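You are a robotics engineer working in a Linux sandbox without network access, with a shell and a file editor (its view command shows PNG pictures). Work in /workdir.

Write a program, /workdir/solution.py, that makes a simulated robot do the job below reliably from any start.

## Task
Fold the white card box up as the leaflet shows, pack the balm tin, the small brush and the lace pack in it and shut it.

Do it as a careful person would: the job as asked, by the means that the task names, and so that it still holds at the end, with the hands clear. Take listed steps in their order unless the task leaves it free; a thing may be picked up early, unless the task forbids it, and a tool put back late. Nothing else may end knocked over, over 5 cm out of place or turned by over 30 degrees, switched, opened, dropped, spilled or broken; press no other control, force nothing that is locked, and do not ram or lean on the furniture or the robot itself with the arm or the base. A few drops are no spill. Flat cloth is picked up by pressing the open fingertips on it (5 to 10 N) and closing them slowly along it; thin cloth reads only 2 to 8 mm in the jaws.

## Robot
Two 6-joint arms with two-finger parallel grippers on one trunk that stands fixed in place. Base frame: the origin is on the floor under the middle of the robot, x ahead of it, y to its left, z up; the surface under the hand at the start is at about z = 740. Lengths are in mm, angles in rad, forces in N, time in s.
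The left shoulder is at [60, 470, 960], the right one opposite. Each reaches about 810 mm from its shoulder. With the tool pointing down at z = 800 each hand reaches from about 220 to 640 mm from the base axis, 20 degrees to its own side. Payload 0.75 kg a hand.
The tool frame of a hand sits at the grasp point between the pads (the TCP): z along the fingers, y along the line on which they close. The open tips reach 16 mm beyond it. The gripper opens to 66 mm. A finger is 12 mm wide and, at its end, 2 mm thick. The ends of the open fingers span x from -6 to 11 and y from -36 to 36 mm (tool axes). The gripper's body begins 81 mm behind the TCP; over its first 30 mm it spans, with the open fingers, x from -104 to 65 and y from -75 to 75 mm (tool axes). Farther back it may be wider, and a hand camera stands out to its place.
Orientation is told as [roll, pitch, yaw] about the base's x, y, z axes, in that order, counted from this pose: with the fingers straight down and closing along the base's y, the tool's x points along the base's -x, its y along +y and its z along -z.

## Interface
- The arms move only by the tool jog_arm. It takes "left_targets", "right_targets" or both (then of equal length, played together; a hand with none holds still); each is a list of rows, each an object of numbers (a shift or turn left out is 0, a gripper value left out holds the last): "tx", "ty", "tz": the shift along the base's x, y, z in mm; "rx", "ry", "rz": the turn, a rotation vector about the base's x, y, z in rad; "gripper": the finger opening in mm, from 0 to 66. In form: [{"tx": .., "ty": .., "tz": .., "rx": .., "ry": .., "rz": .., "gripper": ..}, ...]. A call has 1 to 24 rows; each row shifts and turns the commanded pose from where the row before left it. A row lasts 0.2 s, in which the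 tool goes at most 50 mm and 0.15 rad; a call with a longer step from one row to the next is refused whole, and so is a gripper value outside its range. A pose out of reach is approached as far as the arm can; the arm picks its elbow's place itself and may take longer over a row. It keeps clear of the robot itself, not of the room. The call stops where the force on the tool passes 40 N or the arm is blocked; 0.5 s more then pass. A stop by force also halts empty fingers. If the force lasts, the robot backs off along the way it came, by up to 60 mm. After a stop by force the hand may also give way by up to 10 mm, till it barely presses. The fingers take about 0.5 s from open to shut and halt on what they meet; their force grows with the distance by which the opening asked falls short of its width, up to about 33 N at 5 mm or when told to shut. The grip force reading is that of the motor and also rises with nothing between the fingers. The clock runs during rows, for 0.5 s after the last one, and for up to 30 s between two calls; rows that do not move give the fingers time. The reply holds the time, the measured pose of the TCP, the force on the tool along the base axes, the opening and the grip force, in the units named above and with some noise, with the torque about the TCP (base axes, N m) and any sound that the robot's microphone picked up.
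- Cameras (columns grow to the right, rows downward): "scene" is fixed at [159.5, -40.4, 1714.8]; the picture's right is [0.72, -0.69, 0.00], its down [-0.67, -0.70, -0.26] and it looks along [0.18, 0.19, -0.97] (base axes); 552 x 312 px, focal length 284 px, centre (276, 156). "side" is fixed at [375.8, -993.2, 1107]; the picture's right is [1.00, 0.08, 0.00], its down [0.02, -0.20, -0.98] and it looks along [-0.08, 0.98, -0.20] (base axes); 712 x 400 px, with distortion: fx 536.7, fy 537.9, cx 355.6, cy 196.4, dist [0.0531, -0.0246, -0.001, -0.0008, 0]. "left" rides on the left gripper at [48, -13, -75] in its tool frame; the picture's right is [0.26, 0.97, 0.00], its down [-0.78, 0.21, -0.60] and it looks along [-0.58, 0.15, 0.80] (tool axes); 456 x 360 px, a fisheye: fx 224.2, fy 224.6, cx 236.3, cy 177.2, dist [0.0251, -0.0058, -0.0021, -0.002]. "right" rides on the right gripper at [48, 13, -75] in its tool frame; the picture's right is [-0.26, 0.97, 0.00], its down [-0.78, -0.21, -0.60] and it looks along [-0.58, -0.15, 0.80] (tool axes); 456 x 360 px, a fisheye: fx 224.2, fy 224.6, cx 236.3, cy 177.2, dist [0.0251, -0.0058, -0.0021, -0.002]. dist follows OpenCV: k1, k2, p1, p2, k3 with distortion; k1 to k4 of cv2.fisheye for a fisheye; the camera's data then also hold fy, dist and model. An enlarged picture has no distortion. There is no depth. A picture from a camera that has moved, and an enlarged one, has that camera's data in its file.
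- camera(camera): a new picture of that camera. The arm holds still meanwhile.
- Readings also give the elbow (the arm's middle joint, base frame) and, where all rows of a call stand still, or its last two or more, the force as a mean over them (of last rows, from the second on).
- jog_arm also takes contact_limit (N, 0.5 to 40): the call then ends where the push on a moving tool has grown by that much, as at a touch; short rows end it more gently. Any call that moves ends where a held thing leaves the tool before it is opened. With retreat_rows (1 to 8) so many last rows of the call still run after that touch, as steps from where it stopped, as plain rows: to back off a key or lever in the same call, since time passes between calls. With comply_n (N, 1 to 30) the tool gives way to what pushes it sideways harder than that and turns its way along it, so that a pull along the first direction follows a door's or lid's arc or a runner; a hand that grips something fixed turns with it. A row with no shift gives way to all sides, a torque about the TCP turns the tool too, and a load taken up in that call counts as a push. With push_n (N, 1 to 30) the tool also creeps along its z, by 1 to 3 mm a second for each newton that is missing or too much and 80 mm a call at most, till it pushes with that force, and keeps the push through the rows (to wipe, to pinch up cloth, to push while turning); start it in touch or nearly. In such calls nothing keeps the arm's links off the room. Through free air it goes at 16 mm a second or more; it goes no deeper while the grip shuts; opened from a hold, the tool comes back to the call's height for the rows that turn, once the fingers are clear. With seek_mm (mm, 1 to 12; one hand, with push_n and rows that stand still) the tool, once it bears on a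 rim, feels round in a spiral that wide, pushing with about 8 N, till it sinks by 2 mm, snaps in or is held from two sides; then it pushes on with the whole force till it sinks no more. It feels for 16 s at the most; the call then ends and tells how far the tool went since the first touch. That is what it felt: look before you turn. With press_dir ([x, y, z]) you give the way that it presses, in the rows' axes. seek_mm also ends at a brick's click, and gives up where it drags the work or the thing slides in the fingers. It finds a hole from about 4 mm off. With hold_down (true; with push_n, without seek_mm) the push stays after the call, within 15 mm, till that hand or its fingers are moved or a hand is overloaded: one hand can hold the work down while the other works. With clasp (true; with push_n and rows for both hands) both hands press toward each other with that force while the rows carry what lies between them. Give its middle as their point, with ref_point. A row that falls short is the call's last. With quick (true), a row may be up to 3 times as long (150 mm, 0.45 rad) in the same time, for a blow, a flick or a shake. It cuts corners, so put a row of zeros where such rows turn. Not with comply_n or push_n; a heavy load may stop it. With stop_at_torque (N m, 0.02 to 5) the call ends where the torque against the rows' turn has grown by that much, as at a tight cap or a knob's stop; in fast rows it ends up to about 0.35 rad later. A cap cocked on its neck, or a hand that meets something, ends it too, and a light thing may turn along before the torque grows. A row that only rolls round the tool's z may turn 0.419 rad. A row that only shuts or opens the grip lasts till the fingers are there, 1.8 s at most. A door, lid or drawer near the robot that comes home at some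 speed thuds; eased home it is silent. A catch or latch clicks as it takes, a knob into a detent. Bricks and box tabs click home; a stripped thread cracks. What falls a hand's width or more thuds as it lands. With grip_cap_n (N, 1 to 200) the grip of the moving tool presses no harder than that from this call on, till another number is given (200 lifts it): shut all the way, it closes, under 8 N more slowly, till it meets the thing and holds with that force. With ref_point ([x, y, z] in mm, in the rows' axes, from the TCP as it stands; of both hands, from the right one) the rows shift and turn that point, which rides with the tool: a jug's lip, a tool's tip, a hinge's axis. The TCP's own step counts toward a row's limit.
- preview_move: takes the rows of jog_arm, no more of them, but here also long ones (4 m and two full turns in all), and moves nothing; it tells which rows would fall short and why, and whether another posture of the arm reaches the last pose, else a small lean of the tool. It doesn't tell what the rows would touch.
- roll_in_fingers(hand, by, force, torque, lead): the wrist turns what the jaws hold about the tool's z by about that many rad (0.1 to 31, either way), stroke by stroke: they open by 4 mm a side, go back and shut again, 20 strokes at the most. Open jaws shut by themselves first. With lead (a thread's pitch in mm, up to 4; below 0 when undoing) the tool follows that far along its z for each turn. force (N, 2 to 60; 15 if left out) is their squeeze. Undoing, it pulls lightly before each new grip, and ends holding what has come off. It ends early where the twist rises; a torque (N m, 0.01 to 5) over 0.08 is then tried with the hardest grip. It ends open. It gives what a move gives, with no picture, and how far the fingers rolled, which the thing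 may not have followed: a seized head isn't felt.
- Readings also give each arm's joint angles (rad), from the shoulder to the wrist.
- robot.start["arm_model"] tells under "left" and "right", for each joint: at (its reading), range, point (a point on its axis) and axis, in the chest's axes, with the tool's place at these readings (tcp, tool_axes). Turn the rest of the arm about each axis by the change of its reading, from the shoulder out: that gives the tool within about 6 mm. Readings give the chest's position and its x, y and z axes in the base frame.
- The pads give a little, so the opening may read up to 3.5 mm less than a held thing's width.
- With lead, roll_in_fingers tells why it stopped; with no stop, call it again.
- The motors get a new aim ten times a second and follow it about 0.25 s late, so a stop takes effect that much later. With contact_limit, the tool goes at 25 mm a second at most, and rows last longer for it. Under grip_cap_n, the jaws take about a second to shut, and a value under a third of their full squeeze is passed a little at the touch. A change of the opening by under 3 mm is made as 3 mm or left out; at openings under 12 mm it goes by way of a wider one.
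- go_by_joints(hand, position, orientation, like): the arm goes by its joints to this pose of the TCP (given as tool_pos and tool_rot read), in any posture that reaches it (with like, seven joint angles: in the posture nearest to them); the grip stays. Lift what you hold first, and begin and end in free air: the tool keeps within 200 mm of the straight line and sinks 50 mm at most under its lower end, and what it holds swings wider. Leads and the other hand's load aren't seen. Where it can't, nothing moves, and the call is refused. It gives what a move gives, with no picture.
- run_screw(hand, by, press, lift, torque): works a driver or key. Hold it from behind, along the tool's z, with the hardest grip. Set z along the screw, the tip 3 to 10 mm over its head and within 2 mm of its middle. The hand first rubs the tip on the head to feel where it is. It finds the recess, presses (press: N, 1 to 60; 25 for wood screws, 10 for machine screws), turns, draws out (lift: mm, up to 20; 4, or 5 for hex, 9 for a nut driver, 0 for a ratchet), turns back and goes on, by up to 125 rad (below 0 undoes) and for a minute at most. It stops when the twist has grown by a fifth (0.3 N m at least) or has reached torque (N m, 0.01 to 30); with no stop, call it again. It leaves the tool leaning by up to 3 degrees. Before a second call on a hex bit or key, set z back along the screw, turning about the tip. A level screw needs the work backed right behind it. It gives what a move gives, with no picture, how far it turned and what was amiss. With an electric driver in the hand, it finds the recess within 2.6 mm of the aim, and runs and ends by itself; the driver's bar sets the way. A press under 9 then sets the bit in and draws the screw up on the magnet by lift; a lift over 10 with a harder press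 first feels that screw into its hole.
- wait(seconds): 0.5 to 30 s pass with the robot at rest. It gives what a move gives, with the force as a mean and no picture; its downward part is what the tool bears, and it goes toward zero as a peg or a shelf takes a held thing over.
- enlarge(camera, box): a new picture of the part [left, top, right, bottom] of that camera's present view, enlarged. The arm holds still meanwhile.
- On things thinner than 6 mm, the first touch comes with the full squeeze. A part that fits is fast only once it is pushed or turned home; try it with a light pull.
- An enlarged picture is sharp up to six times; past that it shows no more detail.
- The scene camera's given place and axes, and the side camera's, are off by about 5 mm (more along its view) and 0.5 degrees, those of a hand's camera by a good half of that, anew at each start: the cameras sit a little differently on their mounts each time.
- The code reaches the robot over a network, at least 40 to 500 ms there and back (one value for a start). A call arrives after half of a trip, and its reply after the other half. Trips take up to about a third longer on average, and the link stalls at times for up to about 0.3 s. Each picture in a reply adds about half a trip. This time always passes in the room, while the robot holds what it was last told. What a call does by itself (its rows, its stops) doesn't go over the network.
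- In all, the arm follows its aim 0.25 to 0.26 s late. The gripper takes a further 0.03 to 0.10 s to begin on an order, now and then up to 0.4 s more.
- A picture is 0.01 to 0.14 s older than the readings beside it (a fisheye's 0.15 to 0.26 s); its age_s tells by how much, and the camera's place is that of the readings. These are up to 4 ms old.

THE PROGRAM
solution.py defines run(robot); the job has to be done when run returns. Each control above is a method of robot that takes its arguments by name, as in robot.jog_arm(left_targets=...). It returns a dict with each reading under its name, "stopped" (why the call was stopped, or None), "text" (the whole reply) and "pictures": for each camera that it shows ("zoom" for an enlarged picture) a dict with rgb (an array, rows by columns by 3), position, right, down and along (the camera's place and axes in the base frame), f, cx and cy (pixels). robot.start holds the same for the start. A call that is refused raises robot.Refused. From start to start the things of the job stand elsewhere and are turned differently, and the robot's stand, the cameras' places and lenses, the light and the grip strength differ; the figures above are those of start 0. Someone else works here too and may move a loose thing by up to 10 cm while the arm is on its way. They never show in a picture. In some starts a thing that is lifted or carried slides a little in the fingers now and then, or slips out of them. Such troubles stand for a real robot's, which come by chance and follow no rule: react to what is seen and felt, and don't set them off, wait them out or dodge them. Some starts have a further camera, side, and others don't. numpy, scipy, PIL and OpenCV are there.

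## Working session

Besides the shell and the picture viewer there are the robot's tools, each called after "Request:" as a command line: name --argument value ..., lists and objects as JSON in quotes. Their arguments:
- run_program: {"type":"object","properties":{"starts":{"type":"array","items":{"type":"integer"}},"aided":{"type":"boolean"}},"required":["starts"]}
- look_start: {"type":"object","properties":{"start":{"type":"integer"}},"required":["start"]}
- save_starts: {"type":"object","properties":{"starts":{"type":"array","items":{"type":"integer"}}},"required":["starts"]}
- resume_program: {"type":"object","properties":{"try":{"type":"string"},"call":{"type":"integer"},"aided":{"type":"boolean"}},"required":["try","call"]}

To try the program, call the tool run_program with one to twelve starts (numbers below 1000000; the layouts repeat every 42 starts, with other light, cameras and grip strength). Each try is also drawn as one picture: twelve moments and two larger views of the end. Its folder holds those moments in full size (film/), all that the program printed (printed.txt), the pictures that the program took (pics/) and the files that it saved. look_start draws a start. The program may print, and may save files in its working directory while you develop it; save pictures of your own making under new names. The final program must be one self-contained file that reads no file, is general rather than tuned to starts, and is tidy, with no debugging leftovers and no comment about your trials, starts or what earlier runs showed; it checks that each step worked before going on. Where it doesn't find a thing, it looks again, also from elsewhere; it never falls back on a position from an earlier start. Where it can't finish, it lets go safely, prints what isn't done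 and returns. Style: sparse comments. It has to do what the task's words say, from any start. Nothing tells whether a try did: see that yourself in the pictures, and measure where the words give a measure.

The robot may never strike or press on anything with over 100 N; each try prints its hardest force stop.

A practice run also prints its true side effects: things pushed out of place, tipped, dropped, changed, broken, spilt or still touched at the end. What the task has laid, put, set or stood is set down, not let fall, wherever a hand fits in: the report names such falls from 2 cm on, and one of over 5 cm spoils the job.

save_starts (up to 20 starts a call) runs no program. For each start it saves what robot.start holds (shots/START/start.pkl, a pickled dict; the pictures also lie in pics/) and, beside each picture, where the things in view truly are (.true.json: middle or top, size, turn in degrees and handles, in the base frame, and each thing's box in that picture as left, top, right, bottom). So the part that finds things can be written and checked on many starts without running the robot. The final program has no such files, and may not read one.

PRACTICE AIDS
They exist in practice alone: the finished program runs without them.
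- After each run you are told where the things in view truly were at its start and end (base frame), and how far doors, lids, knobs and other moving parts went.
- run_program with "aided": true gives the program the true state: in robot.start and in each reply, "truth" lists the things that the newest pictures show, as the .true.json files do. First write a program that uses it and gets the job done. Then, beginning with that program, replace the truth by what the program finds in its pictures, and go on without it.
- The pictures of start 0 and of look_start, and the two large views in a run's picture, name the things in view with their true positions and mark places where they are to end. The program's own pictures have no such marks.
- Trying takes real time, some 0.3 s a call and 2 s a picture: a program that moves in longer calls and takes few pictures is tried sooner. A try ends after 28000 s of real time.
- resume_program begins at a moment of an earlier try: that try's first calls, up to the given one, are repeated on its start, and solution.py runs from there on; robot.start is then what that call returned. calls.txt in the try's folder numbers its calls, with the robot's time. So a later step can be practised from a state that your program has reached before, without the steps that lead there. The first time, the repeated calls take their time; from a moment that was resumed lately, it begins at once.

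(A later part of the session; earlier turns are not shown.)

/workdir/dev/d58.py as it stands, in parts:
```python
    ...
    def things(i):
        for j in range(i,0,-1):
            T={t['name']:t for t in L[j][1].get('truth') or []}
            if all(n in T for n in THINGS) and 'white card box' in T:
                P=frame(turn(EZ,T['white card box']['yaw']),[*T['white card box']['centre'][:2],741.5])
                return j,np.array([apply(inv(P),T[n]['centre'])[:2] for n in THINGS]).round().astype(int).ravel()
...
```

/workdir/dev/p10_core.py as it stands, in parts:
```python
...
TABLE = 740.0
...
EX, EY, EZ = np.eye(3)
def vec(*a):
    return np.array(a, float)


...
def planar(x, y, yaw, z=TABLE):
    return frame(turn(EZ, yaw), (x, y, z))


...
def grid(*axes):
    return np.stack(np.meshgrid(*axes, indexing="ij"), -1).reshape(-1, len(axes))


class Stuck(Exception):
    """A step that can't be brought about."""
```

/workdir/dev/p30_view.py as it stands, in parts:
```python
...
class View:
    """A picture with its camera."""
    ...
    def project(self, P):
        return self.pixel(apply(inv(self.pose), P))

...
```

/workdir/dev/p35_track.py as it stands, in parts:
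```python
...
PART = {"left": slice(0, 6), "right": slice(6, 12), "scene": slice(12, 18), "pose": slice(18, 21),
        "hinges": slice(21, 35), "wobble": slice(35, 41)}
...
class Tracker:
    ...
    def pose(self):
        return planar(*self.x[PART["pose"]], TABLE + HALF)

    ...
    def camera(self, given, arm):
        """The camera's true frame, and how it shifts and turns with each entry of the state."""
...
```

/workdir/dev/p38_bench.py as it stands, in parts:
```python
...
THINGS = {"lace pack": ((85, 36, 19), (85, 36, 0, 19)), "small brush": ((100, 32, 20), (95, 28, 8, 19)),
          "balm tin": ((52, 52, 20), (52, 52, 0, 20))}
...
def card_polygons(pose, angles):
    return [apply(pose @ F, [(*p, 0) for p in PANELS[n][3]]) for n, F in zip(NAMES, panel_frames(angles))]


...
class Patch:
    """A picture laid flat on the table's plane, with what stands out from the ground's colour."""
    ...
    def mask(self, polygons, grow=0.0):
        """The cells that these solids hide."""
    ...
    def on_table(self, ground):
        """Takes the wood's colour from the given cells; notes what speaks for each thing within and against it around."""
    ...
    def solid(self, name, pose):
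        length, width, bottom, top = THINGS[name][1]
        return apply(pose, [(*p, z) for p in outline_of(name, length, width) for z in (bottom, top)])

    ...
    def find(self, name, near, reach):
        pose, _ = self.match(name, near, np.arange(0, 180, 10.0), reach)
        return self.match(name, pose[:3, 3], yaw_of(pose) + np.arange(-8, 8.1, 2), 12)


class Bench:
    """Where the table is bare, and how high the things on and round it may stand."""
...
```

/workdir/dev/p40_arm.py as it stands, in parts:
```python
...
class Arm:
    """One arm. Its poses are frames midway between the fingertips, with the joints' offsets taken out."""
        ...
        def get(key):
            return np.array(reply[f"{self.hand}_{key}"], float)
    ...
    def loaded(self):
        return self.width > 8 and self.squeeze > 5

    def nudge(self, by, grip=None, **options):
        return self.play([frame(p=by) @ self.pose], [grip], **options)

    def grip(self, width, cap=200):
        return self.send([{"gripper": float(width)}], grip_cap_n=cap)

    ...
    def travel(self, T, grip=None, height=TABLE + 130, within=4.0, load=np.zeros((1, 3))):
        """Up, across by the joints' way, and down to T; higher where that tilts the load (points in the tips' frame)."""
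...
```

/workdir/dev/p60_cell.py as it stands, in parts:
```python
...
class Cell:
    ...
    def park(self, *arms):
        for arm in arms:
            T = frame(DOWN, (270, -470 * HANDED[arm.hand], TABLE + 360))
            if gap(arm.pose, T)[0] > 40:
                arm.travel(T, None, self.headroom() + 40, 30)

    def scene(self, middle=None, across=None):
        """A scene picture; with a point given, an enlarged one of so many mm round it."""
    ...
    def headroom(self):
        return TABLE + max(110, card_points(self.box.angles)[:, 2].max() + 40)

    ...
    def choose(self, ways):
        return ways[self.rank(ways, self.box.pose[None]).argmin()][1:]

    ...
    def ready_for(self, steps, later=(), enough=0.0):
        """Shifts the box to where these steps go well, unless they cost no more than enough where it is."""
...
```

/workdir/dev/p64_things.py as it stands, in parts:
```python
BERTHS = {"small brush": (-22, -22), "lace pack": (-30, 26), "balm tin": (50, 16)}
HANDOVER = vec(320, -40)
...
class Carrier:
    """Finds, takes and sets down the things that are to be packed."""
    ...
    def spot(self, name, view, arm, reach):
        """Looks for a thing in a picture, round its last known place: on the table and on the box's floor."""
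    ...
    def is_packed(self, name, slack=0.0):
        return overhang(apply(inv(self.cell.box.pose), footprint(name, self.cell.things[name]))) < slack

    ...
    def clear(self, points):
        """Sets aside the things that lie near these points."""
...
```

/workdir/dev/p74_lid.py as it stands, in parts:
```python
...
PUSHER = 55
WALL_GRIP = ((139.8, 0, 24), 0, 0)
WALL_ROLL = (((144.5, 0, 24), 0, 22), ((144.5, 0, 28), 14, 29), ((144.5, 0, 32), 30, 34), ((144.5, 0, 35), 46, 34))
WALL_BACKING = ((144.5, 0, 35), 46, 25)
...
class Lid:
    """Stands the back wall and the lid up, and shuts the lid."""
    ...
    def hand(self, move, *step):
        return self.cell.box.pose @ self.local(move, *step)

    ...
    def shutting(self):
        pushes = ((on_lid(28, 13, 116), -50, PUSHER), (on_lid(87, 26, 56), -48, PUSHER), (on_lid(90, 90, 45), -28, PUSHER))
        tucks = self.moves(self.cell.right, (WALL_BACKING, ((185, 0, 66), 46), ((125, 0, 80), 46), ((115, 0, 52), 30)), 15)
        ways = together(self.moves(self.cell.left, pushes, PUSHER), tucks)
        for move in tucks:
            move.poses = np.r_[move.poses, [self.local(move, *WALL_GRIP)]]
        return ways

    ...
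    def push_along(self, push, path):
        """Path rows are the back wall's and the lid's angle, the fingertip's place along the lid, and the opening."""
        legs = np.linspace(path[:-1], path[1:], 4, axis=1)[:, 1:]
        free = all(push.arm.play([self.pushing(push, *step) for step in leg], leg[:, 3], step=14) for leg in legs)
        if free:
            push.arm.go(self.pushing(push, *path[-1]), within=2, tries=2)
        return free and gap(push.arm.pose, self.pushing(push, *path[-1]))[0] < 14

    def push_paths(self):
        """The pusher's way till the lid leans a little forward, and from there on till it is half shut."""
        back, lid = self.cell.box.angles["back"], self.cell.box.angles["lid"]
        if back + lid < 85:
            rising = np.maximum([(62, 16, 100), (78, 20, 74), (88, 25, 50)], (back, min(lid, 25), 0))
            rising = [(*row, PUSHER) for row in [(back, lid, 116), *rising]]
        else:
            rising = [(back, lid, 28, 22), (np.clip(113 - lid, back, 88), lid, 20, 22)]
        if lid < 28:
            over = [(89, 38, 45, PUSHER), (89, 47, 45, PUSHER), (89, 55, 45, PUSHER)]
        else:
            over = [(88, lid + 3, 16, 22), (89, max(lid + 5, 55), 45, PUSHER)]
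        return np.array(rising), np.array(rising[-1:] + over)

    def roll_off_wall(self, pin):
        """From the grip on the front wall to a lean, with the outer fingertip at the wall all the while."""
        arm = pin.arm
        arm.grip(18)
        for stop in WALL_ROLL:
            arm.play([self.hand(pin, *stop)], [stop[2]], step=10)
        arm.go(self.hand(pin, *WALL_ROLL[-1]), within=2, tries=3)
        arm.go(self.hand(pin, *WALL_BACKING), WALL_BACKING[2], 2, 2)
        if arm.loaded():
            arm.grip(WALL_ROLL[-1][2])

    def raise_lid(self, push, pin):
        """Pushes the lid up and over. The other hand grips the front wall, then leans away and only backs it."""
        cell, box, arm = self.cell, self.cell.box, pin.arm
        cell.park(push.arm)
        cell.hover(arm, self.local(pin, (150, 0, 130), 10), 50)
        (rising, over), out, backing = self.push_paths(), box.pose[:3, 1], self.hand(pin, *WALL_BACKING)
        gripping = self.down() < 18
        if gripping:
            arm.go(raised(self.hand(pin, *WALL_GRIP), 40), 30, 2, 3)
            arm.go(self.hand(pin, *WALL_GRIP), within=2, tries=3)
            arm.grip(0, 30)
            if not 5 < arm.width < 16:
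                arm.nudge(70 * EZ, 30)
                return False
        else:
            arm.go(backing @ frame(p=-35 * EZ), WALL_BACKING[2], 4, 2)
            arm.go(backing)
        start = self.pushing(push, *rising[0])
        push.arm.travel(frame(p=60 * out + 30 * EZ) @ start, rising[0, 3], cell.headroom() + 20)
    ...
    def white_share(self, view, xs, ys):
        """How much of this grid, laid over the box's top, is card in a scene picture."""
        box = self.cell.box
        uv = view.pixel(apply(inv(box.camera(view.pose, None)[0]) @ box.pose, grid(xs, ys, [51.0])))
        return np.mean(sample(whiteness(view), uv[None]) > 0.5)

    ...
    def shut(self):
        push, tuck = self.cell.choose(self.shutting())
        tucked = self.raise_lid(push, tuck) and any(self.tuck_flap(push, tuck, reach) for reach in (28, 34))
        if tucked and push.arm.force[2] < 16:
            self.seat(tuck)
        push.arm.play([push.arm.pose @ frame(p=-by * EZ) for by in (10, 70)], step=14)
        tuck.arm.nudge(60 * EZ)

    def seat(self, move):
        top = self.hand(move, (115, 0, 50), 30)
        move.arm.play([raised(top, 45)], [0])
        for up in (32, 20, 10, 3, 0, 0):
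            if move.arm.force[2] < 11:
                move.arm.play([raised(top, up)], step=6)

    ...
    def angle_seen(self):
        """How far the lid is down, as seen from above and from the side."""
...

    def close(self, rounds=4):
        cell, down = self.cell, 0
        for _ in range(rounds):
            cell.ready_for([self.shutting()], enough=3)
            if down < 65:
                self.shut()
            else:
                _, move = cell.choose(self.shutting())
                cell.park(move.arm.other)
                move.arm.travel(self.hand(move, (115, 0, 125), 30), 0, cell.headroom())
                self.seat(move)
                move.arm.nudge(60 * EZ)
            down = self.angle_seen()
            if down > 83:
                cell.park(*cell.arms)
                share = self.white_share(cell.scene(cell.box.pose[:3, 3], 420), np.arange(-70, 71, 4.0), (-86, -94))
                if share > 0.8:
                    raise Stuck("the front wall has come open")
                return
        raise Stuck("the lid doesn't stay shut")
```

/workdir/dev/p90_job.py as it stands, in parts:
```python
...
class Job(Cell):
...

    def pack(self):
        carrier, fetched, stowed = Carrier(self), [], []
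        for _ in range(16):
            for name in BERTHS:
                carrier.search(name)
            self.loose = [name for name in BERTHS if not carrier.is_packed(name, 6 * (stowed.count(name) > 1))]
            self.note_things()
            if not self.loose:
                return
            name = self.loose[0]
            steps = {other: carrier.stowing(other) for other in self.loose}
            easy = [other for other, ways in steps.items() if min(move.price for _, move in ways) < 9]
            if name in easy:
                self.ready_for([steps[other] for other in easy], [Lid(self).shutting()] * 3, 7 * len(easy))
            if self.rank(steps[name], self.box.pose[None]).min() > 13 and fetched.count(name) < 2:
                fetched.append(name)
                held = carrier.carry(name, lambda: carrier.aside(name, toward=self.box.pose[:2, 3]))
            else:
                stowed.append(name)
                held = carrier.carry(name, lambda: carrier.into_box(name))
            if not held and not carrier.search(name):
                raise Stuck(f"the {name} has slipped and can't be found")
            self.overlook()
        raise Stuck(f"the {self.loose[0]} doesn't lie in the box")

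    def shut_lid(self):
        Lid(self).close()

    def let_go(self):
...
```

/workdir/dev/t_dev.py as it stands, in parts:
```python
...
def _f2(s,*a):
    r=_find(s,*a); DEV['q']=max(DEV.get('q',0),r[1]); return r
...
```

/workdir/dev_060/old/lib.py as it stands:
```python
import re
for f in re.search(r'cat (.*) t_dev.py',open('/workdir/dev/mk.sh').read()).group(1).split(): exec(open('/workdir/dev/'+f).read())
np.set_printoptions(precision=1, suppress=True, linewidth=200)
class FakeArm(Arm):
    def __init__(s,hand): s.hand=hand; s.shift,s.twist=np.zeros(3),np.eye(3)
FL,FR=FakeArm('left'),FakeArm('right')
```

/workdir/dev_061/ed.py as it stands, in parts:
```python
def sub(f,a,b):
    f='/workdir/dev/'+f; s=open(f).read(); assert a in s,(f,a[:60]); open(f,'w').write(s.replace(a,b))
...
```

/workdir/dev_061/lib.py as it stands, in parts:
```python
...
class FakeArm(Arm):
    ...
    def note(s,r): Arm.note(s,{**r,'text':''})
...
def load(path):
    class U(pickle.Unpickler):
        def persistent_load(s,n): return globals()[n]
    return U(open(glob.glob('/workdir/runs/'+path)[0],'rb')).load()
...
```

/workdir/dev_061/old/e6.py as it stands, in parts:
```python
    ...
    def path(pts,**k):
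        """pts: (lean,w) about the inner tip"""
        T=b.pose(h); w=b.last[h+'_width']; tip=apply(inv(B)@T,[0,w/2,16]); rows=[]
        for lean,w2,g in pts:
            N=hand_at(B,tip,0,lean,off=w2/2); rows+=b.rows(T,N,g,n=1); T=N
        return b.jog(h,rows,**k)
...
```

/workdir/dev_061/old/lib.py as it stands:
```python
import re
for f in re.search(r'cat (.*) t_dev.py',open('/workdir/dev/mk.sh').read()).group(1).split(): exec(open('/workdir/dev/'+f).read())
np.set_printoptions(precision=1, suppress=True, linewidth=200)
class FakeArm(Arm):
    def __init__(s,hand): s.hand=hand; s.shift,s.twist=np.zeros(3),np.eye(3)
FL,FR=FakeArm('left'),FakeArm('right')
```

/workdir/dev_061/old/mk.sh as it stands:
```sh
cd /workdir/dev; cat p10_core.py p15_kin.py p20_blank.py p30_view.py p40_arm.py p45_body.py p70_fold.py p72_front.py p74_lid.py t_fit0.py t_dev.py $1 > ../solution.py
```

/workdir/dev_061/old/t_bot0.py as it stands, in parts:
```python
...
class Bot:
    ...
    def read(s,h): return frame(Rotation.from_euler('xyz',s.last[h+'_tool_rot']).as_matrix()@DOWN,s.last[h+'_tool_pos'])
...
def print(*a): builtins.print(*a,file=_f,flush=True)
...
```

```bash
cd /workdir/dev; cat p38_bench.py | sed -n 24,144p; cat p60_cell.py
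```

```text
class Patch:
    """A picture laid flat on the table's plane, with what stands out from the ground's colour."""

    def __init__(self, view, camera, low, high, cell):
        self.eye, self.low, self.cell = camera[:3, 3], vec(*low), cell
        self.blur = (self.eye[2] - TABLE) / view.focal[0]
        self.xy = np.stack(np.meshgrid(*[np.arange(a, b, cell) for a, b in zip(low, high)], indexing="ij"), -1)
        uv = view.pixel(apply(inv(camera), np.dstack([self.xy, np.full(self.xy.shape[:2], TABLE)])))
        colour = sample(view.colour, uv)
        self.known = view.inside(uv, 1) & (sample(view.fingers(), uv) == 0)
        self.grey = colour.mean(-1)
        self.hue = np.log(colour + 6) @ np.array([[-1, -0.5], [0, 1], [1, -0.5]])

    def mask(self, polygons, grow=0.0):
        """The cells that these solids hide."""
        out = np.zeros(self.known.shape, np.uint8)
        for P in polygons:
            flat = self.eye[:2] + (P[:, :2] - self.eye[:2]) * (self.eye[2] - TABLE) / (self.eye[2] - P[:, 2:]).clip(5)
            corners = np.round((flat - self.low)[:, ::-1] / self.cell * 16).astype(np.int32)
            cv2.fillConvexPoly(out, cv2.convexHull(corners), 1, shift=4)
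        return cv2.dilate(out, disc(grow / self.cell)) > 0

    def on_table(self, ground):
        """Takes the wood's colour from the given cells; notes what speaks for each thing within and against it around."""
        cool, green = np.moveaxis(self.hue - np.median(self.hue[ground & self.known], 0), -1, 0)
        level = cv2.morphologyEx(cv2.blur(self.grey, (3, 3)), cv2.MORPH_CLOSE, disc(26 / self.cell))
        dark, blue = ramp(self.grey / (level + 1), 0.82, 0.52), ramp(cool - 2 * green, 0.61, 0.71) * (green < 0.04)
        tinted = ramp(np.hypot(np.where(cool > 0, cool, cool / 2), green), 0.13, 0.27)
        self.green, self.busy = ramp(green, 0.1, 0.2) * (cool > 0.2), np.maximum(tinted, dark)
        self.cues = {"lace pack": (blue, ramp(cool, 0.2, 0.4)), "balm tin": (self.busy * (1 - blue), self.busy),
                     "small brush": (np.maximum(dark * (1 - blue) * (1 - self.green), ramp(cool, -0.13, -0.23)), self.busy)}

    def on_card(self, ground):
        """The same inside the box, where shade tells nothing."""
        cool, green = np.moveaxis(cv2.blur(self.hue, (3, 3)) - np.median(self.hue[ground & self.known], 0), -1, 0)
        rim = ramp(self.grey / (cv2.morphologyEx(self.grey, cv2.MORPH_OPEN, disc(4 / self.cell)) + 1), 1.15, 1.3)
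        blue, warm = ramp(cool - 1.5 * green.clip(0), 0.11, 0.18), ramp(cool, -0.14, -0.26)
        tin = np.maximum(ramp(cv2.blur(cool + green, (5, 5)), 0.035, 0.065), rim) * (1 - blue) * (1 - warm)
        self.cues = {"lace pack": (blue, blue), "small brush": (warm, warm), "balm tin": (tin, tin)}

    def solid(self, name, pose):
        length, width, bottom, top = THINGS[name][1]
        return apply(pose, [(*p, z) for p in outline_of(name, length, width) for z in (bottom, top)])

    def match(self, name, near, yaws, reach):
        """The best place for a thing's outline within reach of a point, and how well it fits there (up to 1)."""
        fill, round_it = self.cues[name]
        fill = cv2.morphologyEx(fill.astype(np.float32), cv2.MORPH_CLOSE, disc(3.5 / self.cell))
        fill, round_it = np.where(self.known, fill, 0.4), np.where(self.known, round_it, 0.15)
        i, j = np.round((near[:2] - self.low) / self.cell).astype(int)
        half, best = int(75 / self.cell), (-np.inf,)
        for yaw in yaws[:1] if name == "balm tin" else yaws:
            shape = [self.solid(name, planar(*self.xy[i, j], yaw))]
            inner, halo, outer = (np.pad(self.mask(shape, grow), half)[i:i + 2 * half + 1, j:j + 2 * half + 1]
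                                  for grow in (0, self.blur, self.blur + 7))
            ring = outer & ~halo
            score = cv2.filter2D(fill, -1, inner / inner.sum()) - cv2.filter2D(round_it, -1, ring / ring.sum())
            score[np.linalg.norm(self.xy - near[:2], axis=-1) > reach] = -1
            best = max(best, (score.max(), *self.xy[np.unravel_index(score.argmax(), score.shape)], yaw))
        return planar(*best[1:]), best[0]

    def find(self, name, near, reach):
        pose, _ = self.match(name, near, np.arange(0, 180, 10.0), reach)
        return self.match(name, pose[:3, 3], yaw_of(pose) + np.arange(-8, 8.1, 2), 12)


class Bench:
    """Where the table is bare, and how high the things on and round it may stand."""

    def __init__(self, patch, movable):
        self.low, self.cell = patch.low, patch.cell
        bare = ((patch.busy < 0.6) & patch.known | movable).astype(np.uint8)
        bare = cv2.morphologyEx(cv2.morphologyEx(bare, cv2.MORPH_CLOSE, disc(1)), cv2.MORPH_OPEN, disc(2))
        parts = cv2.connectedComponents(bare)[1]
        bare = parts == np.bincount(parts[movable & (parts > 0)]).argmax()
        x, y = patch.xy[..., 0], patch.xy[..., 1]
        middle = abs(y[0] - 150) < 350
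        self.front = np.median(x[bare.argmax(0), 0][middle])
        self.end = np.percentile(y[0, -1 - bare[:, ::-1].argmax(1)][bare.any(1)], 90)
        bare = np.where(x < self.front + 20, (x > 190) & (y < self.end), bare)
        self.room = self.depth_in(bare)
        flat = bare | (cv2.blur(patch.green, (9, 9)) > 0.3)
        inward = cv2.distanceTransform((~flat).astype(np.uint8), cv2.DIST_L2, 5)
        girth = cv2.dilate(inward, disc(24 / self.cell)) * self.cell
        height = np.where(flat, 0, np.where(girth < 30, 60, 45 + 1.3 * girth))
        height = np.where(x < 195, 100 * (x < 175), np.where(y > self.end + 10, 900, height.clip(0, 280)))
        self.height = cv2.blur(cv2.dilate(height.astype(np.float32), disc(14 / self.cell)), (3, 3))
        self.fixed = self.room, self.height

    def depth_in(self, area):
        """How far each cell lies within an area; below 0 outside it."""
        inward, outward = (cv2.distanceTransform(m.astype(np.uint8), cv2.DIST_L2, 5) for m in (area, ~area))
        return (inward - outward) * self.cell

    def covered_by(self, points):
        area = np.zeros(self.room.shape, np.uint8)
        area[self.cells(points)] = 1
        return self.depth_in(cv2.morphologyEx(area, cv2.MORPH_CLOSE, disc(16 / self.cell)) > 0)

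    def clutter(self, outlines):
        """Counts these low things among the obstacles, in place of those given before."""
        free = np.ones(self.room.shape, np.uint8)
        for P in outlines:
            cv2.fillConvexPoly(free, np.round((P[:, :2] - self.low)[:, ::-1] / self.cell).astype(np.int32), 0)
        far = cv2.distanceTransform(free, cv2.DIST_L2, 5).clip(0, 999) * self.cell
        self.room, self.height = np.minimum(self.fixed[0], far), np.maximum(self.fixed[1], 22 * (far < 10))

    def heights_with(self, points):
        """The fixed obstacles' heights together with those of these points."""
        layer = np.zeros(self.room.shape, np.float32)
        np.maximum.at(layer, self.cells(points), points[:, 2] - TABLE)
        return np.maximum(self.fixed[1], cv2.dilate(layer, disc(9 / self.cell)))

    def cells(self, P):
        ij = np.round((P[..., :2] - self.low) / self.cell).astype(int)
        return ij[..., 0].clip(0, self.room.shape[0] - 1), ij[..., 1].clip(0, self.room.shape[1] - 1)

    def at(self, layer, P):
        return layer[self.cells(P)]


BOX = np.eye(4)


class Move:
    """One way to do a step: frames that a hand passes through, with its opening and a price on top."""

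    def __init__(self, arm, poses, opening, price=0.0, **how):
        self.arm, self.poses, self.opening, self.price = arm, np.array(poses), opening, price
        self.__dict__.update(how)

    def points(self, least=0.0):
        hand = gripper(self.opening)
        return np.vstack([apply(T, hand[-hand[:, 2] >= least]) for T in self.poses])

    def underside(self):
        P = self.points()
        P = P[np.argsort(P[:, 2])]
        return P[np.unique(np.round(P[:, 0] / 16) + 1000 * np.round(P[:, 1] / 16), return_index=True)[1]]


def spread_over(places, points):
    return points @ places[:, :3, :3].swapaxes(1, 2) + places[:, None, :3, 3]


def nearness(tree, points, room):
    return (max(0, room - tree.query(points, distance_upper_bound=room)[0].min()) / (room / 4)) ** 2


def keep_off(moves, points, room=8.0, least=60.0):
    """Adds a price to each move for bringing the hand, from so far above its tips on, near to these points."""
    tree = cKDTree(points)
    for move in moves:
        move.price += nearness(tree, move.points(least), room)
    return moves


def alone(moves):
    return [(0, move) for move in moves]


def together(first, second):
    trees, points = [cKDTree(move.points()) for move in first], [move.points() for move in second]
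    return [(nearness(tree, P, 32), a, b) for a, tree in zip(first, trees) for b, P in zip(second, points)]


def pins(arm, xs, ys, angles):
    """Ways to hold the box down with two fingertips; of the given rows, earlier ones hold better."""
    moves = [Move(arm, [stance(BOX, (x, y, HALF), 0, pitch * HANDED[arm.hand], flip)], 60, pitch / 40 + abs(y - ys[0]) / 40)
             for x, y, pitch, flip in grid(xs, ys, (12, 22, 32), (0, 1))]
    card = card_points(angles)
    return sorted(keep_off(moves, card[card[:, 2] > 10], 8, 0), key=lambda move: move.price)[:36]


class Cell:
    """The two arms and what they know of the bench."""

    def __init__(self, robot):
        self.robot, self.box, self.bench, self.things, self.loose = robot, Tracker(), None, {}, list(THINGS)
        self.left, self.right = self.arms = [Arm(robot, hand, self.box.x[PART[hand]]) for hand in SHOULDER]
        self.left.other, self.right.other = self.right, self.left

    def park(self, *arms):
        for arm in arms:
            T = frame(DOWN, (270, -470 * HANDED[arm.hand], TABLE + 360))
            if gap(arm.pose, T)[0] > 40:
                arm.travel(T, None, self.headroom() + 40, 30)

    def scene(self, middle=None, across=None):
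        """A scene picture; with a point given, an enlarged one of so many mm round it."""
        if middle is None:
            return View(self.robot.camera(camera="scene")["pictures"]["scene"])
        whole = View(self.robot.start["pictures"]["scene"])
        rows = min(across / np.linalg.norm(whole.pose[:3, 3] - middle) * whole.focal[0], whole.h)
        half = rows / 2 * vec(whole.w / whole.h, 1)
        corner = (whole.project(middle) - half).clip(0, vec(whole.w, whole.h) - 2 * half)
        part = [int(v) for v in (*corner, *corner + 2 * half)]
        return View(self.robot.enlarge(camera="scene", box=part)["pictures"]["zoom"])

    def picture(self, arm):
        view = arm.picture()
        arm.lens = inv(arm.read) @ view.pose if arm.lens is None else arm.lens
        arm.mount = find_mount(view, arm.lens, arm.width) if arm.mount is None else arm.mount
        return view

    def overlook(self):
        """Finds the box from above, with both arms out of the way."""
        self.park(*self.arms)
        for far, angle, loose, share in ((6, 2, 0, 0.6), (25, 10, 6, 0.6), (70, 25, 12, 0.6), (25, 10, 0, 0.5)):
            self.box.moved(far, angle)
            self.box.shaken([name for name in HINGES if name != "top"], loose)
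            if self.box.update(self.scene(apply(self.box.pose, (0, 55, 0)), 500 + 2 * far), None, share):
                return
        self.box.moved(40, 15)
        if not self.seen_by_hand(self.box.update):
            raise Stuck("the box can't be made out")

    def seen_by_hand(self, found_in):
        """Holds one hand's camera after the other high over the table, till found_in(view, arm) says yes."""
        for arm in self.arms:
            above = stance(planar(350, -130 * HANDED[arm.hand], 90), (0, 0, 260))
            arm.travel(arm.tipped(above), 66, self.headroom(), 15)
            view = self.picture(arm)
            found = arm.mount is not None and found_in(view, arm)
            self.park(arm)
            if found:
                return True
        return False

    def look(self, arm):
        view = arm.picture()
        if self.box.update(view, arm):
            return True
        self.box.moved(20, 8)
        return self.box.update(view, arm)

    def hover(self, arm, T, grip=66):
        """Goes to a frame given on the box, and looks at the box from there."""
        for _ in range(4):
            far, angle = gap(arm.pose, self.box.pose @ T)
            if far > 100 or angle > 60:
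                arm.travel(self.box.pose @ T, grip, self.headroom(), 8)
            else:
                arm.go(self.box.pose @ T, grip, 6, 2)
            if not self.look(arm):
                self.overlook()
            elif gap(arm.pose, self.box.pose @ T)[0] < 25:
                return True
        arm.travel(self.box.pose @ T, grip, self.headroom())
        return False

    def inspect(self, arm, hinge, views):
        """Looks from one of these frames after the other, till the hinge's angle is known."""
        for T in views:
            if self.bump(Move(arm, [T], 66), self.box.pose[None])[0] < 20:
                self.hover(arm, T)
                if self.box.doubt(hinge) < 3.5:
                    return
        self.overlook()

    def headroom(self):
        return TABLE + max(110, card_points(self.box.angles)[:, 2].max() + 40)

    def calibrate(self, arm):
        """Looks at the blank from several postures, which shows the offsets of the arm's joints."""
        if arm is self.left:
            views = ((0, 70, 180, 0, 0, 0), (30, -10, 120, 35, 25, 0), (-20, 130, 130, -30, -20, 15),
                     (0, 120, 130, 110, 0, -20), (0, 0, 120, 170, -20, 0))
        else:
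            views = ((0, -190, 170, 180, 0, 15), (-40, -170, 130, 140, 20, 15), (40, -170, 130, 215, -15, 15))
        for x, y, z, heading, lean, pitch in views:
            at = apply(self.box.pose, (x, y, z))[:2] - SHOULDER[arm.hand][:2]
            at = SHOULDER[arm.hand][:2] + at * min(1, 640 / np.linalg.norm(at))
            arm.travel(arm.tipped(stance(planar(*at, heading), z * EZ, lean, pitch)), 66, within=15)
            view = self.picture(arm)
            if arm.mount is not None:
                self.box.update(view, arm)
        if arm.mount is None:
            arm.mount = arm.lens

    def survey(self):
        for arm in self.arms:
            self.picture(arm)
        self.park(*self.arms)
        whole = self.scene()
        for y in (250, 150, 350):
            self.box.moved(70, 22, planar(420, y, 0))
            if self.box.update(whole, None):
                break
        self.overlook()
        self.calibrate(self.left)
        self.overlook()
        self.chart(self.scene())

    def chart(self, whole):
        """Finds the loose things and the bare table."""
        patch = Patch(whole, self.box.camera(whole.pose, None)[0], (100, -560), (900, 840), 3.0)
        card = card_polygons(self.box.pose, self.box.angles)
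        movable = patch.mask(card, 7)
        patch.on_table(patch.mask(card, 40) & ~movable)
        for name in THINGS:
            hidden = patch.known & movable
            patch.known &= ~hidden
            self.things[name] = patch.find(name, vec(450, 0), 380)[0]
            movable |= patch.mask([patch.solid(name, self.things[name])], 12)
        self.bench = Bench(patch, movable)

    def bump(self, move, places, heights=None):
        """How near a move, with its frames set on each of these places, comes to obstacles and to the table's edge."""
        P = spread_over(places, move.underside())
        high = self.bench.at(self.bench.height if heights is None else heights, P)
        depth = np.where(high > 10, high + TABLE + 10 - P[..., 2], 0).max(1).clip(0)
        beyond = np.where(P[..., 2] < TABLE + 12, self.bench.front + 16 - P[..., 0], 0).max(1).clip(0)
        return (depth / 4.5) ** 2 + (beyond / 5) ** 2

    def cost(self, move, places, heights=None):
        return move.price + move.arm.strain(places[:, None] @ move.poses) + self.bump(move, places, heights)

    def rank(self, ways, places):
        """The cost of each way (a price, and a move for one hand or for each) at each place."""
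        costs = {move: self.cost(move, places) for move in {move for way in ways for move in way[1:]}}
        return np.array([price + sum(costs[move] for move in moves) for price, *moves in ways])

    def choose(self, ways):
        return ways[self.rank(ways, self.box.pose[None]).argmin()][1:]

    def place_for(self, steps, later=(), angles=None, start=None):
        """The best place for the box: the steps (each a list of ways) have to go well there, the later ones should."""
        start, bench = self.box.pose if start is None else start, self.bench
        angles = self.box.angles if angles is None else angles
        yaws = np.arange(-45, 46, 9.0) if max(angles.get("sideL", 0), angles.get("sideR", 0)) > 60 else [yaw_of(start)]
        spots = np.r_[[(*start[:2, 3], yaw_of(start))], grid(np.arange(275, 600, 15.0), np.arange(-60, 420, 15.0), yaws)]
        outline = card_points(angles, 14)
        outline = outline[outline[:, 2] < 70][::5]
        places, halfway = (np.array([planar(*p, TABLE + HALF) for p in s]) for s in (spots, (spots + spots[0]) / 2))
        room, passing = (bench.at(bench.room, spread_over(T, outline)).min(1) for T in (places, halfway))
        total = ((20 - room).clip(0) / 6) ** 2 + ((min(8, room[0]) - passing).clip(0) / 4) ** 2
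        total += ((bench.front + 70 - spots[:, 0]).clip(0) / 5) ** 2
        total += 1.5 + np.linalg.norm(spots[:, :2] - spots[0, :2], axis=1) / 200
        total[0] = ((3 - room[0]).clip(0) / 4) ** 2
        for weight, most, group in ((1.0, np.inf, steps), (0.3, 8.0, later)):
            for ways in group:
                keep = total <= np.partition(total, min(len(total) - 1, 60))[:61].max() + 10
                places, total = places[keep], total[keep]
                total += weight * self.rank(ways, places).min(0).clip(0, most)
        return places[total.argmin()]

    def ready_for(self, steps, later=(), enough=0.0):
        """Shifts the box to where these steps go well, unless they cost no more than enough where it is."""
        room = self.bench.at(self.bench.room, apply(self.box.pose, card_points(self.box.angles, 14))).min()
        if room > 3 and sum(self.rank(ways, self.box.pose[None]).min() for ways in steps) < enough:
            return False
        goal = self.place_for(steps, later)
        far, angle = gap(goal, self.box.pose)
        if far > 12 or angle > 5:
            before = self.box.pose
            self.shift(goal)
            for name in set(self.things) - set(self.loose):
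                self.things[name] = self.box.pose @ inv(before) @ self.things[name]
        return far > 12 or angle > 5

    def pin(self, move):
        """Holds the box down with two fingertips."""
        self.hover(move.arm, raised(move.poses[0], 70), move.opening)
        move.arm.go(raised(self.box.pose @ move.poses[0], 8), within=4, tries=2)
        move.arm.press(20)

    def holding(self, move):
        """Whether the hand still stands on the box; if so, its press is made good."""
        return gap(move.arm.pose, self.box.pose @ move.poses[0])[0] < 20 and move.arm.press(18, 12)

    def unpin(self, move):
        if move.arm.pose[2, 3] > TABLE + 50:
            return
        move.arm.play([move.arm.pose @ frame(p=-25 * EZ), raised(move.arm.pose @ frame(p=-60 * EZ), 25)])

    def holds(self):
        """Ways to take hold of the box: by a standing side wall, or else with two fingertips on its floor."""
        moves = []
        for name, s in (("sideL", -1), ("sideR", 1)):
            for flip, pitch, y in grid((0, 1), (-30, -15, 0, 15, 30), (-15, 15)):
                T = stance(BOX, (s * 91.5, y, 24), 0, pitch, flip)
                if self.box.angles[name] > 60:
                    moves.append(Move(self.left, [T], 34, abs(pitch) / 30, wall=name))
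                    moves.append(Move(self.right, [T], 34, abs(pitch) / 30, wall=name))
        if not moves:
            moves = [Move(self.left, [stance(planar(0, 0, heading, HALF), 0 * EZ, 0, pitch)], 66, abs(pitch) / 30,
                          wall=None) for heading, pitch in grid(np.arange(0, 360, 45), (-20, 0, 20))]
        return keep_off(moves, card_points(self.box.angles))

    def draw_by_wall(self, move, goal):
        arm, box, T = move.arm, self.box, move.poses[0]
        overhang = np.sign(T[0, 3]) * 49 * np.cos(np.radians(box.angles[move.wall]))
        arm.go(box.pose @ frame(p=(overhang, 0, 34)) @ T, within=3, tries=2)
        arm.go(box.pose @ T, within=3)
        arm.grip(0, 25)
        if arm.width > 0.8:
            lift, first = arm.pose[2, 3] + 2 - (goal @ T)[2, 3], box.pose
            arm.play([raised(between(first, goal, k / 8) @ T, lift) for k in range(1, 9)], step=16, swing=4)
            arm.go(raised(goal @ T, lift), within=4, tries=2)
        box.moved(8, 3, arm.pose @ inv(T))
        box.shaken([move.wall], 3 if arm.width > 0.8 else 15)
        arm.grip(move.opening)

    def shift(self, goal, far=10.0, angle=4.0):
        for _ in range(3):
            off = gap(self.box.pose, goal)
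            if off[0] < far and off[1] < angle:
                return
            moves = self.holds()
            for share in (1, 0.7, 0.4):
                stop = between(self.box.pose, goal, share)
                costs = [self.cost(move, np.array([self.box.pose, stop])).sum() for move in moves]
                if min(costs) < 9:
                    break
            move = moves[int(np.argmin(costs))]
            arm, T = move.arm, move.poses[0]
            self.park(arm.other)
            self.hover(arm, raised(T, 75), move.opening)
            if move.wall:
                self.draw_by_wall(move, stop)
            else:
                arm.go(raised(self.box.pose @ T, 8), within=4, tries=2)
                arm.press(16)
                arm.slide(stop @ T, 15)
                self.box.moved(15, 6, arm.pose @ inv(T))
            arm.nudge(75 * EZ)
            if not self.look(arm):
                self.overlook()
            far, angle = far + 3, angle + 1
```

```bash
cd /workdir/dev; for f in d44 d45 d46 d47 d48 d49 d50 d51 d52 d53 d54 d55 d56; do echo "== $f: $(sed -n 2,4p $f.py | cut -c1-170 | tr '\n' '|')"; done; cat d45.py; cat d57.sh; cat lib.py
```

```text
== d44: D=[]|for d in sorted(glob.glob('/workdir/runs/05[5-7]_*')+glob.glob('/workdir/runs/06[01]_*')):|    if not os.path.exists(d+'/mark_stood.pkl') or not os.path.exists(d+'/mark_packed.pkl'): continue|
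== d45: D=pickle.load(open('/tmp/inbox.pkl','rb'))|R={n:[] for n in THINGS}; F={n:[] for n in THINGS}; G={n:[] for n in THINGS}|for run,i,pic,x,pose,ang,inb in D:|
== d46: D=pickle.load(open('/tmp/inbox.pkl','rb'))|np.set_printoptions(precision=2,suppress=True)|rows=[]|
== d47: L=pickle.load(open('/workdir/runs/061_start29/log.pkl','rb')); last=None|for i in range(40,222):|    for t in L[i][1].get('truth') or []:|
== d48: out=[]; tilts=[]|for d in sorted(glob.glob('/workdir/runs/057_*')+glob.glob('/workdir/runs/06[01]_*')):|    if not os.path.exists(d+'/mark_packed.pkl'): continue|
== d49: for run,i1 in (('057_start14',1724),('061_start24',1859),('060_start17',1715),('061_start24',1961)):|    L=pickle.load(open(f'/workdir/runs/{run}/log.pkl','rb')); e=load(run+'/mark_packed.pkl'); h='left' if 'left_targets' in L[i1][1]['kw'] else 'right'|    a=FakeArm(h,e['job'].box.x[PART[h]]); i0=i1-1|
== d50: j=load('061_start26/mark_stood.pkl')['job']; c=Carrier(j)|for a in j.arms: a.offsets=j.box.x[PART[a.hand]]|t=time.time(); print([c.berth(n) for n in BERTHS],time.time()-t)|
== d51: D=[]; seen=set()|for d in sorted(glob.glob('/workdir/runs/0[3-6]*_*'))[::-1]:|    s=d.split('start')[-1]|
== d52: D=pickle.load(open('/tmp/chart.pkl','rb')); np.set_printoptions(precision=2,suppress=True); rows=[]|for s,pic,x,T in D:|    tr=Tracker(); tr.x[:]=x; v=View(pic)|
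== d53: D=pickle.load(open('/tmp/chart.pkl','rb')); np.set_printoptions(precision=2,suppress=True); rows=[]|s,pic,x,T=[d for d in D if d[0]=='78'][0]|tr=Tracker(); tr.x[:]=x; v=View(pic)|
== d54: D=pickle.load(open('/tmp/chart.pkl','rb')); np.set_printoptions(precision=2,suppress=True); ims=[]|for s,pic,x,T in [d for d in D if d[0] in sys.argv[1:]]:|    tr=Tracker(); tr.x[:]=x; v=View(pic)|
== d55: D=pickle.load(open('/tmp/chart2.pkl','rb')); R=[]|for k,(s,pic,x,T) in list(enumerate(D))[int(sys.argv[1])::2]:|    tr=Tracker(); tr.x[:]=x; v=View(pic)|
== d56: D=pickle.load(open('/tmp/chart.pkl','rb'))[:47]; n=0|for s in list(range(84,124))+[33,34,36,37,38]:|    st=pickle.load(open(f'/workdir/shots/{s}/start.pkl','rb')); T=truth(s)|
exec(open('/workdir/dev/lib.py').read())
D=pickle.load(open('/tmp/inbox.pkl','rb'))
R={n:[] for n in THINGS}; F={n:[] for n in THINGS}; G={n:[] for n in THINGS}
for run,i,pic,x,pose,ang,inb in D:
    tr=Tracker(); tr.x[:]=x; v=View(pic); near=pose[:3,3]
    patch=Patch(v,tr.camera(v.pose,None)[0],near[:2]-150,near[:2]+150,1.3)
    floor,*walls=card_polygons(pose,ang); P={k:planar(*c[:2],y,743) for k,(c,y) in inb.items()}
    base=patch.known&patch.mask([floor])&~patch.mask(walls,2)
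    for name in THINGS:
        for masked in (True,False):
            if name in P and not masked: continue
            patch.known=base&~patch.mask([patch.solid(n,T) for n,T in P.items() if n!=name and masked],3)
            patch.on_card(patch.known)
            f,q=patch.find(name,P[name][:3,3] if name in P else near,40 if name in P else 75)
            if name in P: R[name].append((round(q,2),run[4:],i,int(gap(f,P[name])[0])))
            else: (F if masked else G)[name].append((round(q,2),run[4:],i))
for n in THINGS:
    print(n,len(R[n]),'low',[tuple(map(str,r)) for r in sorted(R[n])[:7]],'maxerr',max(r[3] for r in R[n])); print('  false',[float(r[0]) for r in sorted(F[n])[-4:]],' unmasked',[tuple(map(str,r)) for r in sorted(G[n])[-4:]])
(python3 d55.py 0 & python3 d55.py 1; wait); python3 - <<'F'
import pickle
R=pickle.load(open('/tmp/R0.pkl','rb'))+pickle.load(open('/tmp/R1.pkl','rb'))
for n in sorted({r[0] for r in R}):
    A=sorted(r for r in R if r[0]==n); print(n,len(A),'min q %.2f max false %.2f'%(min(r[2] for r in A),max(r[3] for r in A)),[' '.join(map(str,r[2:])) for r in A[:6]])
F
import glob,pickle,sys,time,json,os
os.makedirs('/tmp/w',exist_ok=True); sys.path.insert(0,'/workdir/dev'); os.chdir('/tmp/w')
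for f in sorted(glob.glob('/workdir/dev/p[0-9]*.py'))+['/workdir/dev/t_dev.py','/workdir/dev/t_draw.py']: exec(compile(open(f).read(),f,'exec'))
from mont import mont
say=print; Tracker.update=_update
class FakeArm(Arm):
    def __init__(s,hand,offsets=np.zeros(6)): s.hand=hand; s.clicks=0; s.offsets=offsets
    def note(s,r): Arm.note(s,{**r,'text':''})
FL,FR=FakeArm('left'),FakeArm('right')
def truth(s):
    T={}
    for f in glob.glob(f'/workdir/shots/{s}/pics/*.true.json'):
        for t in json.load(open(f))['things']: T[t['name']]=t
    return T
def load(path):
    class U(pickle.Unpickler):
        def persistent_load(s,n): return globals()[n]
    return U(open(glob.glob('/workdir/runs/'+path)[0],'rb')).load()
def fmt(T): return '(%.0f %.0f %.0f)'%(*T[:2,3],yaw_of(T))
```

```bash
cd /workdir/dev; cat > d62.py <<'E'
exec(open('/workdir/dev/lib.py').read())
R=[]
runs=sorted(glob.glob('/workdir/runs/06[12]_*'))[int(sys.argv[1])::2]
for d in runs:
    if not os.path.exists(d+'/mark_stood.pkl'): continue
    L=pickle.load(open(d+'/log.pkl','rb')); j=load(d.split('/')[-1]+'/mark_stood.pkl')['job']; c=Carrier(j); T={}; nz=0
    for a in j.arms: a.offsets=j.box.x[PART[a.hand]]
    for i,(n,r) in enumerate(L):
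        for t in r.get('truth') or []: T[t['name']]=t
        if 'fit' in r: j.box.x[:]=r['fit'][1]
        for a in j.arms:
            if a.hand+'_tool_rot' in r: Arm.note(a,{**r,'text':''})
        if i<45 or not r.get('pictures') or 'fit' in r or 'lace pack' not in T: continue
        t=T['lace pack']
        if t['centre'][2]>750.6 or t['tilt']>2: continue
        cam=r['kw'].get('camera'); v=View(list(r['pictures'].values())[0]); arm={'left':j.left,'right':j.right}.get(cam)
        if arm is not None and np.linalg.norm(arm.pose[:2,3]-t['centre'][:2])>60: continue
        if arm is None:
            u=v.project(np.array(t['centre']))
            if abs(u[0]-v.w/2)>v.w/8 or abs(u[1]-v.h/2)>v.h/8 or nz>1: continue
            nz+=1
        for k in THINGS: j.things[k]=planar(*T[k]['centre'][:2],T[k]['yaw'])
        ok=c.spot('lace pack',v,arm,50); q=DEV.pop('q',0)
        R.append((round(q,2),cam,d[-11:],i,round(float(np.hypot(*(j.things['lace pack'][:2,3]-t['centre'][:2]))))))
R.sort(); print(len(R),'maxerr',max(r[4] for r in R)); print(*R[:6],sep='\n')
E
(timeout 500 python3 d62.py 0 > /tmp/a0 2>&1 & timeout 500 python3 d62.py 1 > /tmp/a1 2>&1; wait); tail -8 /tmp/a0 /tmp/a1 2>/dev/null || (tail -n 8 /tmp/a0; tail -n 8 /tmp/a1)
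```

```text
50 maxerr 10
(0, 'left', '062_start42', 136, 2)
(0, 'left', '062_start59', 1723, 3)
(0, 'left', '062_start59', 1774, 4)
(0, 'right', '061_start15', 134, 4)
(0, 'right', '061_start15', 1776, 3)
(0, 'right', '061_start19', 96, 1)
44 maxerr 8
(0, 'left', '061_start23', 97, 3)
(0, 'right', '061_start18', 94, 3)
(0, 'right', '061_start18', 1640, 5)
(0, 'right', '061_start23', 150, 1)
(0, 'right', '061_start23', 1481, 3)
(0, 'right', '061_start25', 153, 1)
```

```bash
cd /workdir/dev; python3 - <<'E'
s=open('d62.py').read()
s=s.replace("R=[]\n","R=[]; Q=[]\ndef _f3(s,*a):\n    r=_f2(s,*a); Q.append(r[1]); return r\nPatch.find=_f3\nsay=lambda *a:0\n",1).replace("q=DEV.pop('q',0)","q=float(max(Q)); Q.clear()")
open('d62.py','w').write(s)
E
(timeout 500 python3 d62.py 0 > /tmp/a0 2>&1 & timeout 500 python3 d62.py 1 > /tmp/a1 2>&1; wait); tail -n 7 /tmp/a0; tail -n 7 /tmp/a1
```

```text
50 maxerr 10
(0.81, 'left', '062_start59', 1723, 3)
(0.84, 'right', '061_start15', 134, 4)
(0.86, 'scene', '061_start15', 163, 7)
(0.87, 'right', '061_start19', 1638, 1)
(0.88, 'scene', '062_start42', 181, 2)
(0.9, 'left', '062_start59', 1774, 4)
44 maxerr 8
(0.88, 'right', '061_start30', 1756, 1)
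(0.88, 'right', '062_start75', 1639, 1)
(0.89, 'scene', '061_start18', 130, 4)
(0.89, 'scene', '062_start75', 90, 2)
(0.9, 'right', '061_start18', 1640, 5)
(0.9, 'right', '061_start23', 150, 1)
```

```bash
cd /workdir/dev; cp -r /workdir/dev /workdir/dev_062b 2>/dev/null; python3 - <<'E'
exec(open('/workdir/dev/ed.py').read())
f='p74_lid.py'
sub(f,"WALL_GRIP = ((139.8, 0, 24), 0, 0)","WALL_GRIP = ((139.8, 0, 27), 0, 0)")
sub(f,"WALL_ROLL = (((144.5, 0, 24), 0, 22), ((144.5, 0, 28), 14, 29), ((144.5, 0, 32), 30, 34), ((144.5, 0, 35), 46, 34))",
      "WALL_ROLL = (((144.5, 0, 27), 0, 22), ((144.5, 0, 34), 14, 29), ((144.5, 0, 34), 30, 34), ((144.5, 0, 35), 46, 34))")
sub(f,"(78, 20, 74), (88, 25, 50)]","(78, 20, 74), (88, 28, 49)]")
sub(f,'''        """From the grip on the front wall to a lean, with the outer fingertip at the wall all the while."""''',
      '''        """From the grip on the front wall to a lean with one fingertip at it; False if the box is dragged along."""''')
sub(f,'''        if arm.loaded():
            arm.grip(WALL_ROLL[-1][2])
''','''        caught = arm.loaded()
        if caught:
            arm.grip(WALL_ROLL[-1][2])
        return not caught
''')
sub(f,'''        if gripping:
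            self.roll_off_wall(pin)
        free = free and self.push_along(push, over)
''','''        backed = not gripping or self.roll_off_wall(pin)
        free = free and backed and self.push_along(push, over)
''')
s=open(f).read(); i=s.index("    def close(self, rounds=4):")
open(f,'w').write(s[:i]+'''    def close(self, down):
        """One try at shutting a lid that is so far down; tells how far it is down afterwards."""
        cell = self.cell
        cell.ready_for([self.shutting()], enough=3)
        if down < 65:
            self.shut()
        else:
            _, move = cell.choose(self.shutting())
            cell.park(move.arm.other)
            move.arm.travel(self.hand(move, (115, 0, 125), 30), 0, cell.headroom())
            self.seat(move)
            move.arm.nudge(60 * EZ)
        return self.angle_seen()

    def front_holds(self):
        cell = self.cell
        cell.park(*cell.arms)
        return self.white_share(cell.scene(cell.box.pose[:3, 3], 420), np.arange(-70, 71, 4.0), (-86, -94)) <= 0.8


''')
f='p90_job.py'
sub(f,'''    def shut_lid(self):
        Lid(self).close()
''','''    def repack(self, slack=-2.5):
        """Packs anew what is seen to have slid to where a wing or the flap comes down."""
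        carrier, view = Carrier(self), self.scene(self.box.pose[:3, 3], 300)
        seen = all(carrier.spot(name, view, None, 50) for name in THINGS)
        if seen and not all(carrier.is_packed(name, slack) for name in THINGS):
            self.pack(slack)

    def shut_lid(self):
        lid, down = Lid(self), 0
        for _ in range(5):
            down = lid.close(down)
            if down > 83:
                if not lid.front_holds():
                    raise Stuck("the front wall has come open")
                return
            if down < 10:
                self.repack()
        raise Stuck("the lid doesn't stay shut")
''')
sub(f,"    def pack(self):","    def pack(self, slack=0.0):")
sub(f,"carrier.is_packed(name, 6 * (stowed.count(name) > 1))]","carrier.is_packed(name, 6 if stowed.count(name) > 1 else slack)]")
sub('p64_things.py','"balm tin": (50, 16)}','"balm tin": (48, 18)}')
f='p60_cell.py'
sub(f,'''            hidden = patch.known & movable
            patch.known &= ~hidden
            self.things[name] = patch.find(name, vec(450, 0), 380)[0]
            movable |= patch.mask([patch.solid(name, self.things[name])], 12)
        self.bench = Bench(patch, movable)
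''','''            patch.known &= ~movable
            pose, fit = patch.find(name, vec(450, 0), 380)
            self.things[name] = pose if fit > 0.6 else self.look_closer(name, solids)
            solids.append(patch.solid(name, self.things[name]))
            movable |= patch.mask(solids[-1:], 12)
        self.bench = Bench(patch, movable)

    def look_closer(self, name, solids):
        """A thing's likeliest place, beside these solids, in enlarged pictures of the whole table."""
        finds = []
        for middle in grid((340, 580), (-240, 0, 240), [TABLE]):
            view = self.scene(middle, 480)
            patch = Patch(view, self.box.camera(view.pose, None)[0], middle[:2] - 240, middle[:2] + 240, 2.0)
            patch.known &= ~patch.mask(solids, 7)
            patch.on_table(patch.xy[..., 0] > 260)
            finds.append(patch.find(name, middle, 170))
        return max(finds, key=lambda find: find[1])[0]
''')
sub(f,'''        card = card_polygons(self.box.pose, self.box.angles)
        movable = patch.mask(card, 7)
        patch.on_table(patch.mask(card, 40) & ~movable)
''','''        solids = card_polygons(self.box.pose, self.box.angles)
        movable = patch.mask(solids, 7)
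        patch.on_table(patch.mask(solids, 40) & ~movable)
''')
E
cat e2.py; cat mk.sh; cat mkf.py; cat p10_core.py | sed -n 1,91p
```

```text
@guarded
def run(robot):
    j=fresh(robot,Job); DEV['cam']='scene'
    work(j,STEPS); finish(j)
cd /workdir/dev; python3 mkf.py; cat final.py t_dev.py $1 > ../solution.py; python3 -m py_compile ../solution.py
import glob
parts=[open(f).read().strip('\n') for f in sorted(glob.glob('/workdir/dev/p[0-9]*.py'))]
open('/workdir/dev/final.py','w').write('\n\n\n'.join(parts)+'\n')
"""Folds a card box from its flat blank, packs a brush, a lace pack and a tin in it, and shuts it.

Lengths are in mm, angles in degrees (those of the joints in rad), and frames are 4 x 4 matrices.
"""
from itertools import product

import numpy as np
import cv2
from scipy.optimize import least_squares
from scipy.spatial import cKDTree
from scipy.spatial.transform import Rotation

TABLE = 740.0
DOWN = np.diag([-1.0, 1.0, -1.0])
EX, EY, EZ = np.eye(3)


def vec(*a):
    return np.array(a, float)


def unit(v):
    return v / np.linalg.norm(v)


def unit_rows(v):
    return v / (np.linalg.norm(v, axis=-1, keepdims=True) + 1e-9)


def dots(a, b):
    return (a * b).sum(-1, keepdims=True)


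def rot(v):
    return cv2.Rodrigues(np.asarray(v, float))[0]


def turn(axis, deg):
    return rot(np.radians(deg) * np.asarray(axis, float))


def log_rot(R):
    return Rotation.from_matrix(R).as_rotvec()


def frame(R=np.eye(3), p=(0, 0, 0)):
    T = np.eye(4)
    T[:3, :3], T[:3, 3] = R, p
    return T


def about(R, p):
    return frame(R, p - R @ p)


def apply(T, P):
    return np.asarray(P, float) @ T[:3, :3].T + T[:3, 3]


inv = np.linalg.inv


def yaw_of(T):
    return np.degrees(np.arctan2(T[1, 0], T[0, 0]))


def planar(x, y, yaw, z=TABLE):
    return frame(turn(EZ, yaw), (x, y, z))


def between(A, B, share):
    R = rot(share * log_rot(B[:3, :3] @ A[:3, :3].T)) @ A[:3, :3]
    return frame(R, A[:3, 3] + share * (B[:3, 3] - A[:3, 3]))


def gap(A, B):
    return np.linalg.norm(B[:3, 3] - A[:3, 3]), np.degrees(np.linalg.norm(log_rot(B[:3, :3] @ A[:3, :3].T)))


def raised(T, by):
    return frame(p=by * EZ) @ T


def grid(*axes):
    return np.stack(np.meshgrid(*axes, indexing="ij"), -1).reshape(-1, len(axes))


class Stuck(Exception):
    """A step that can't be brought about."""
```

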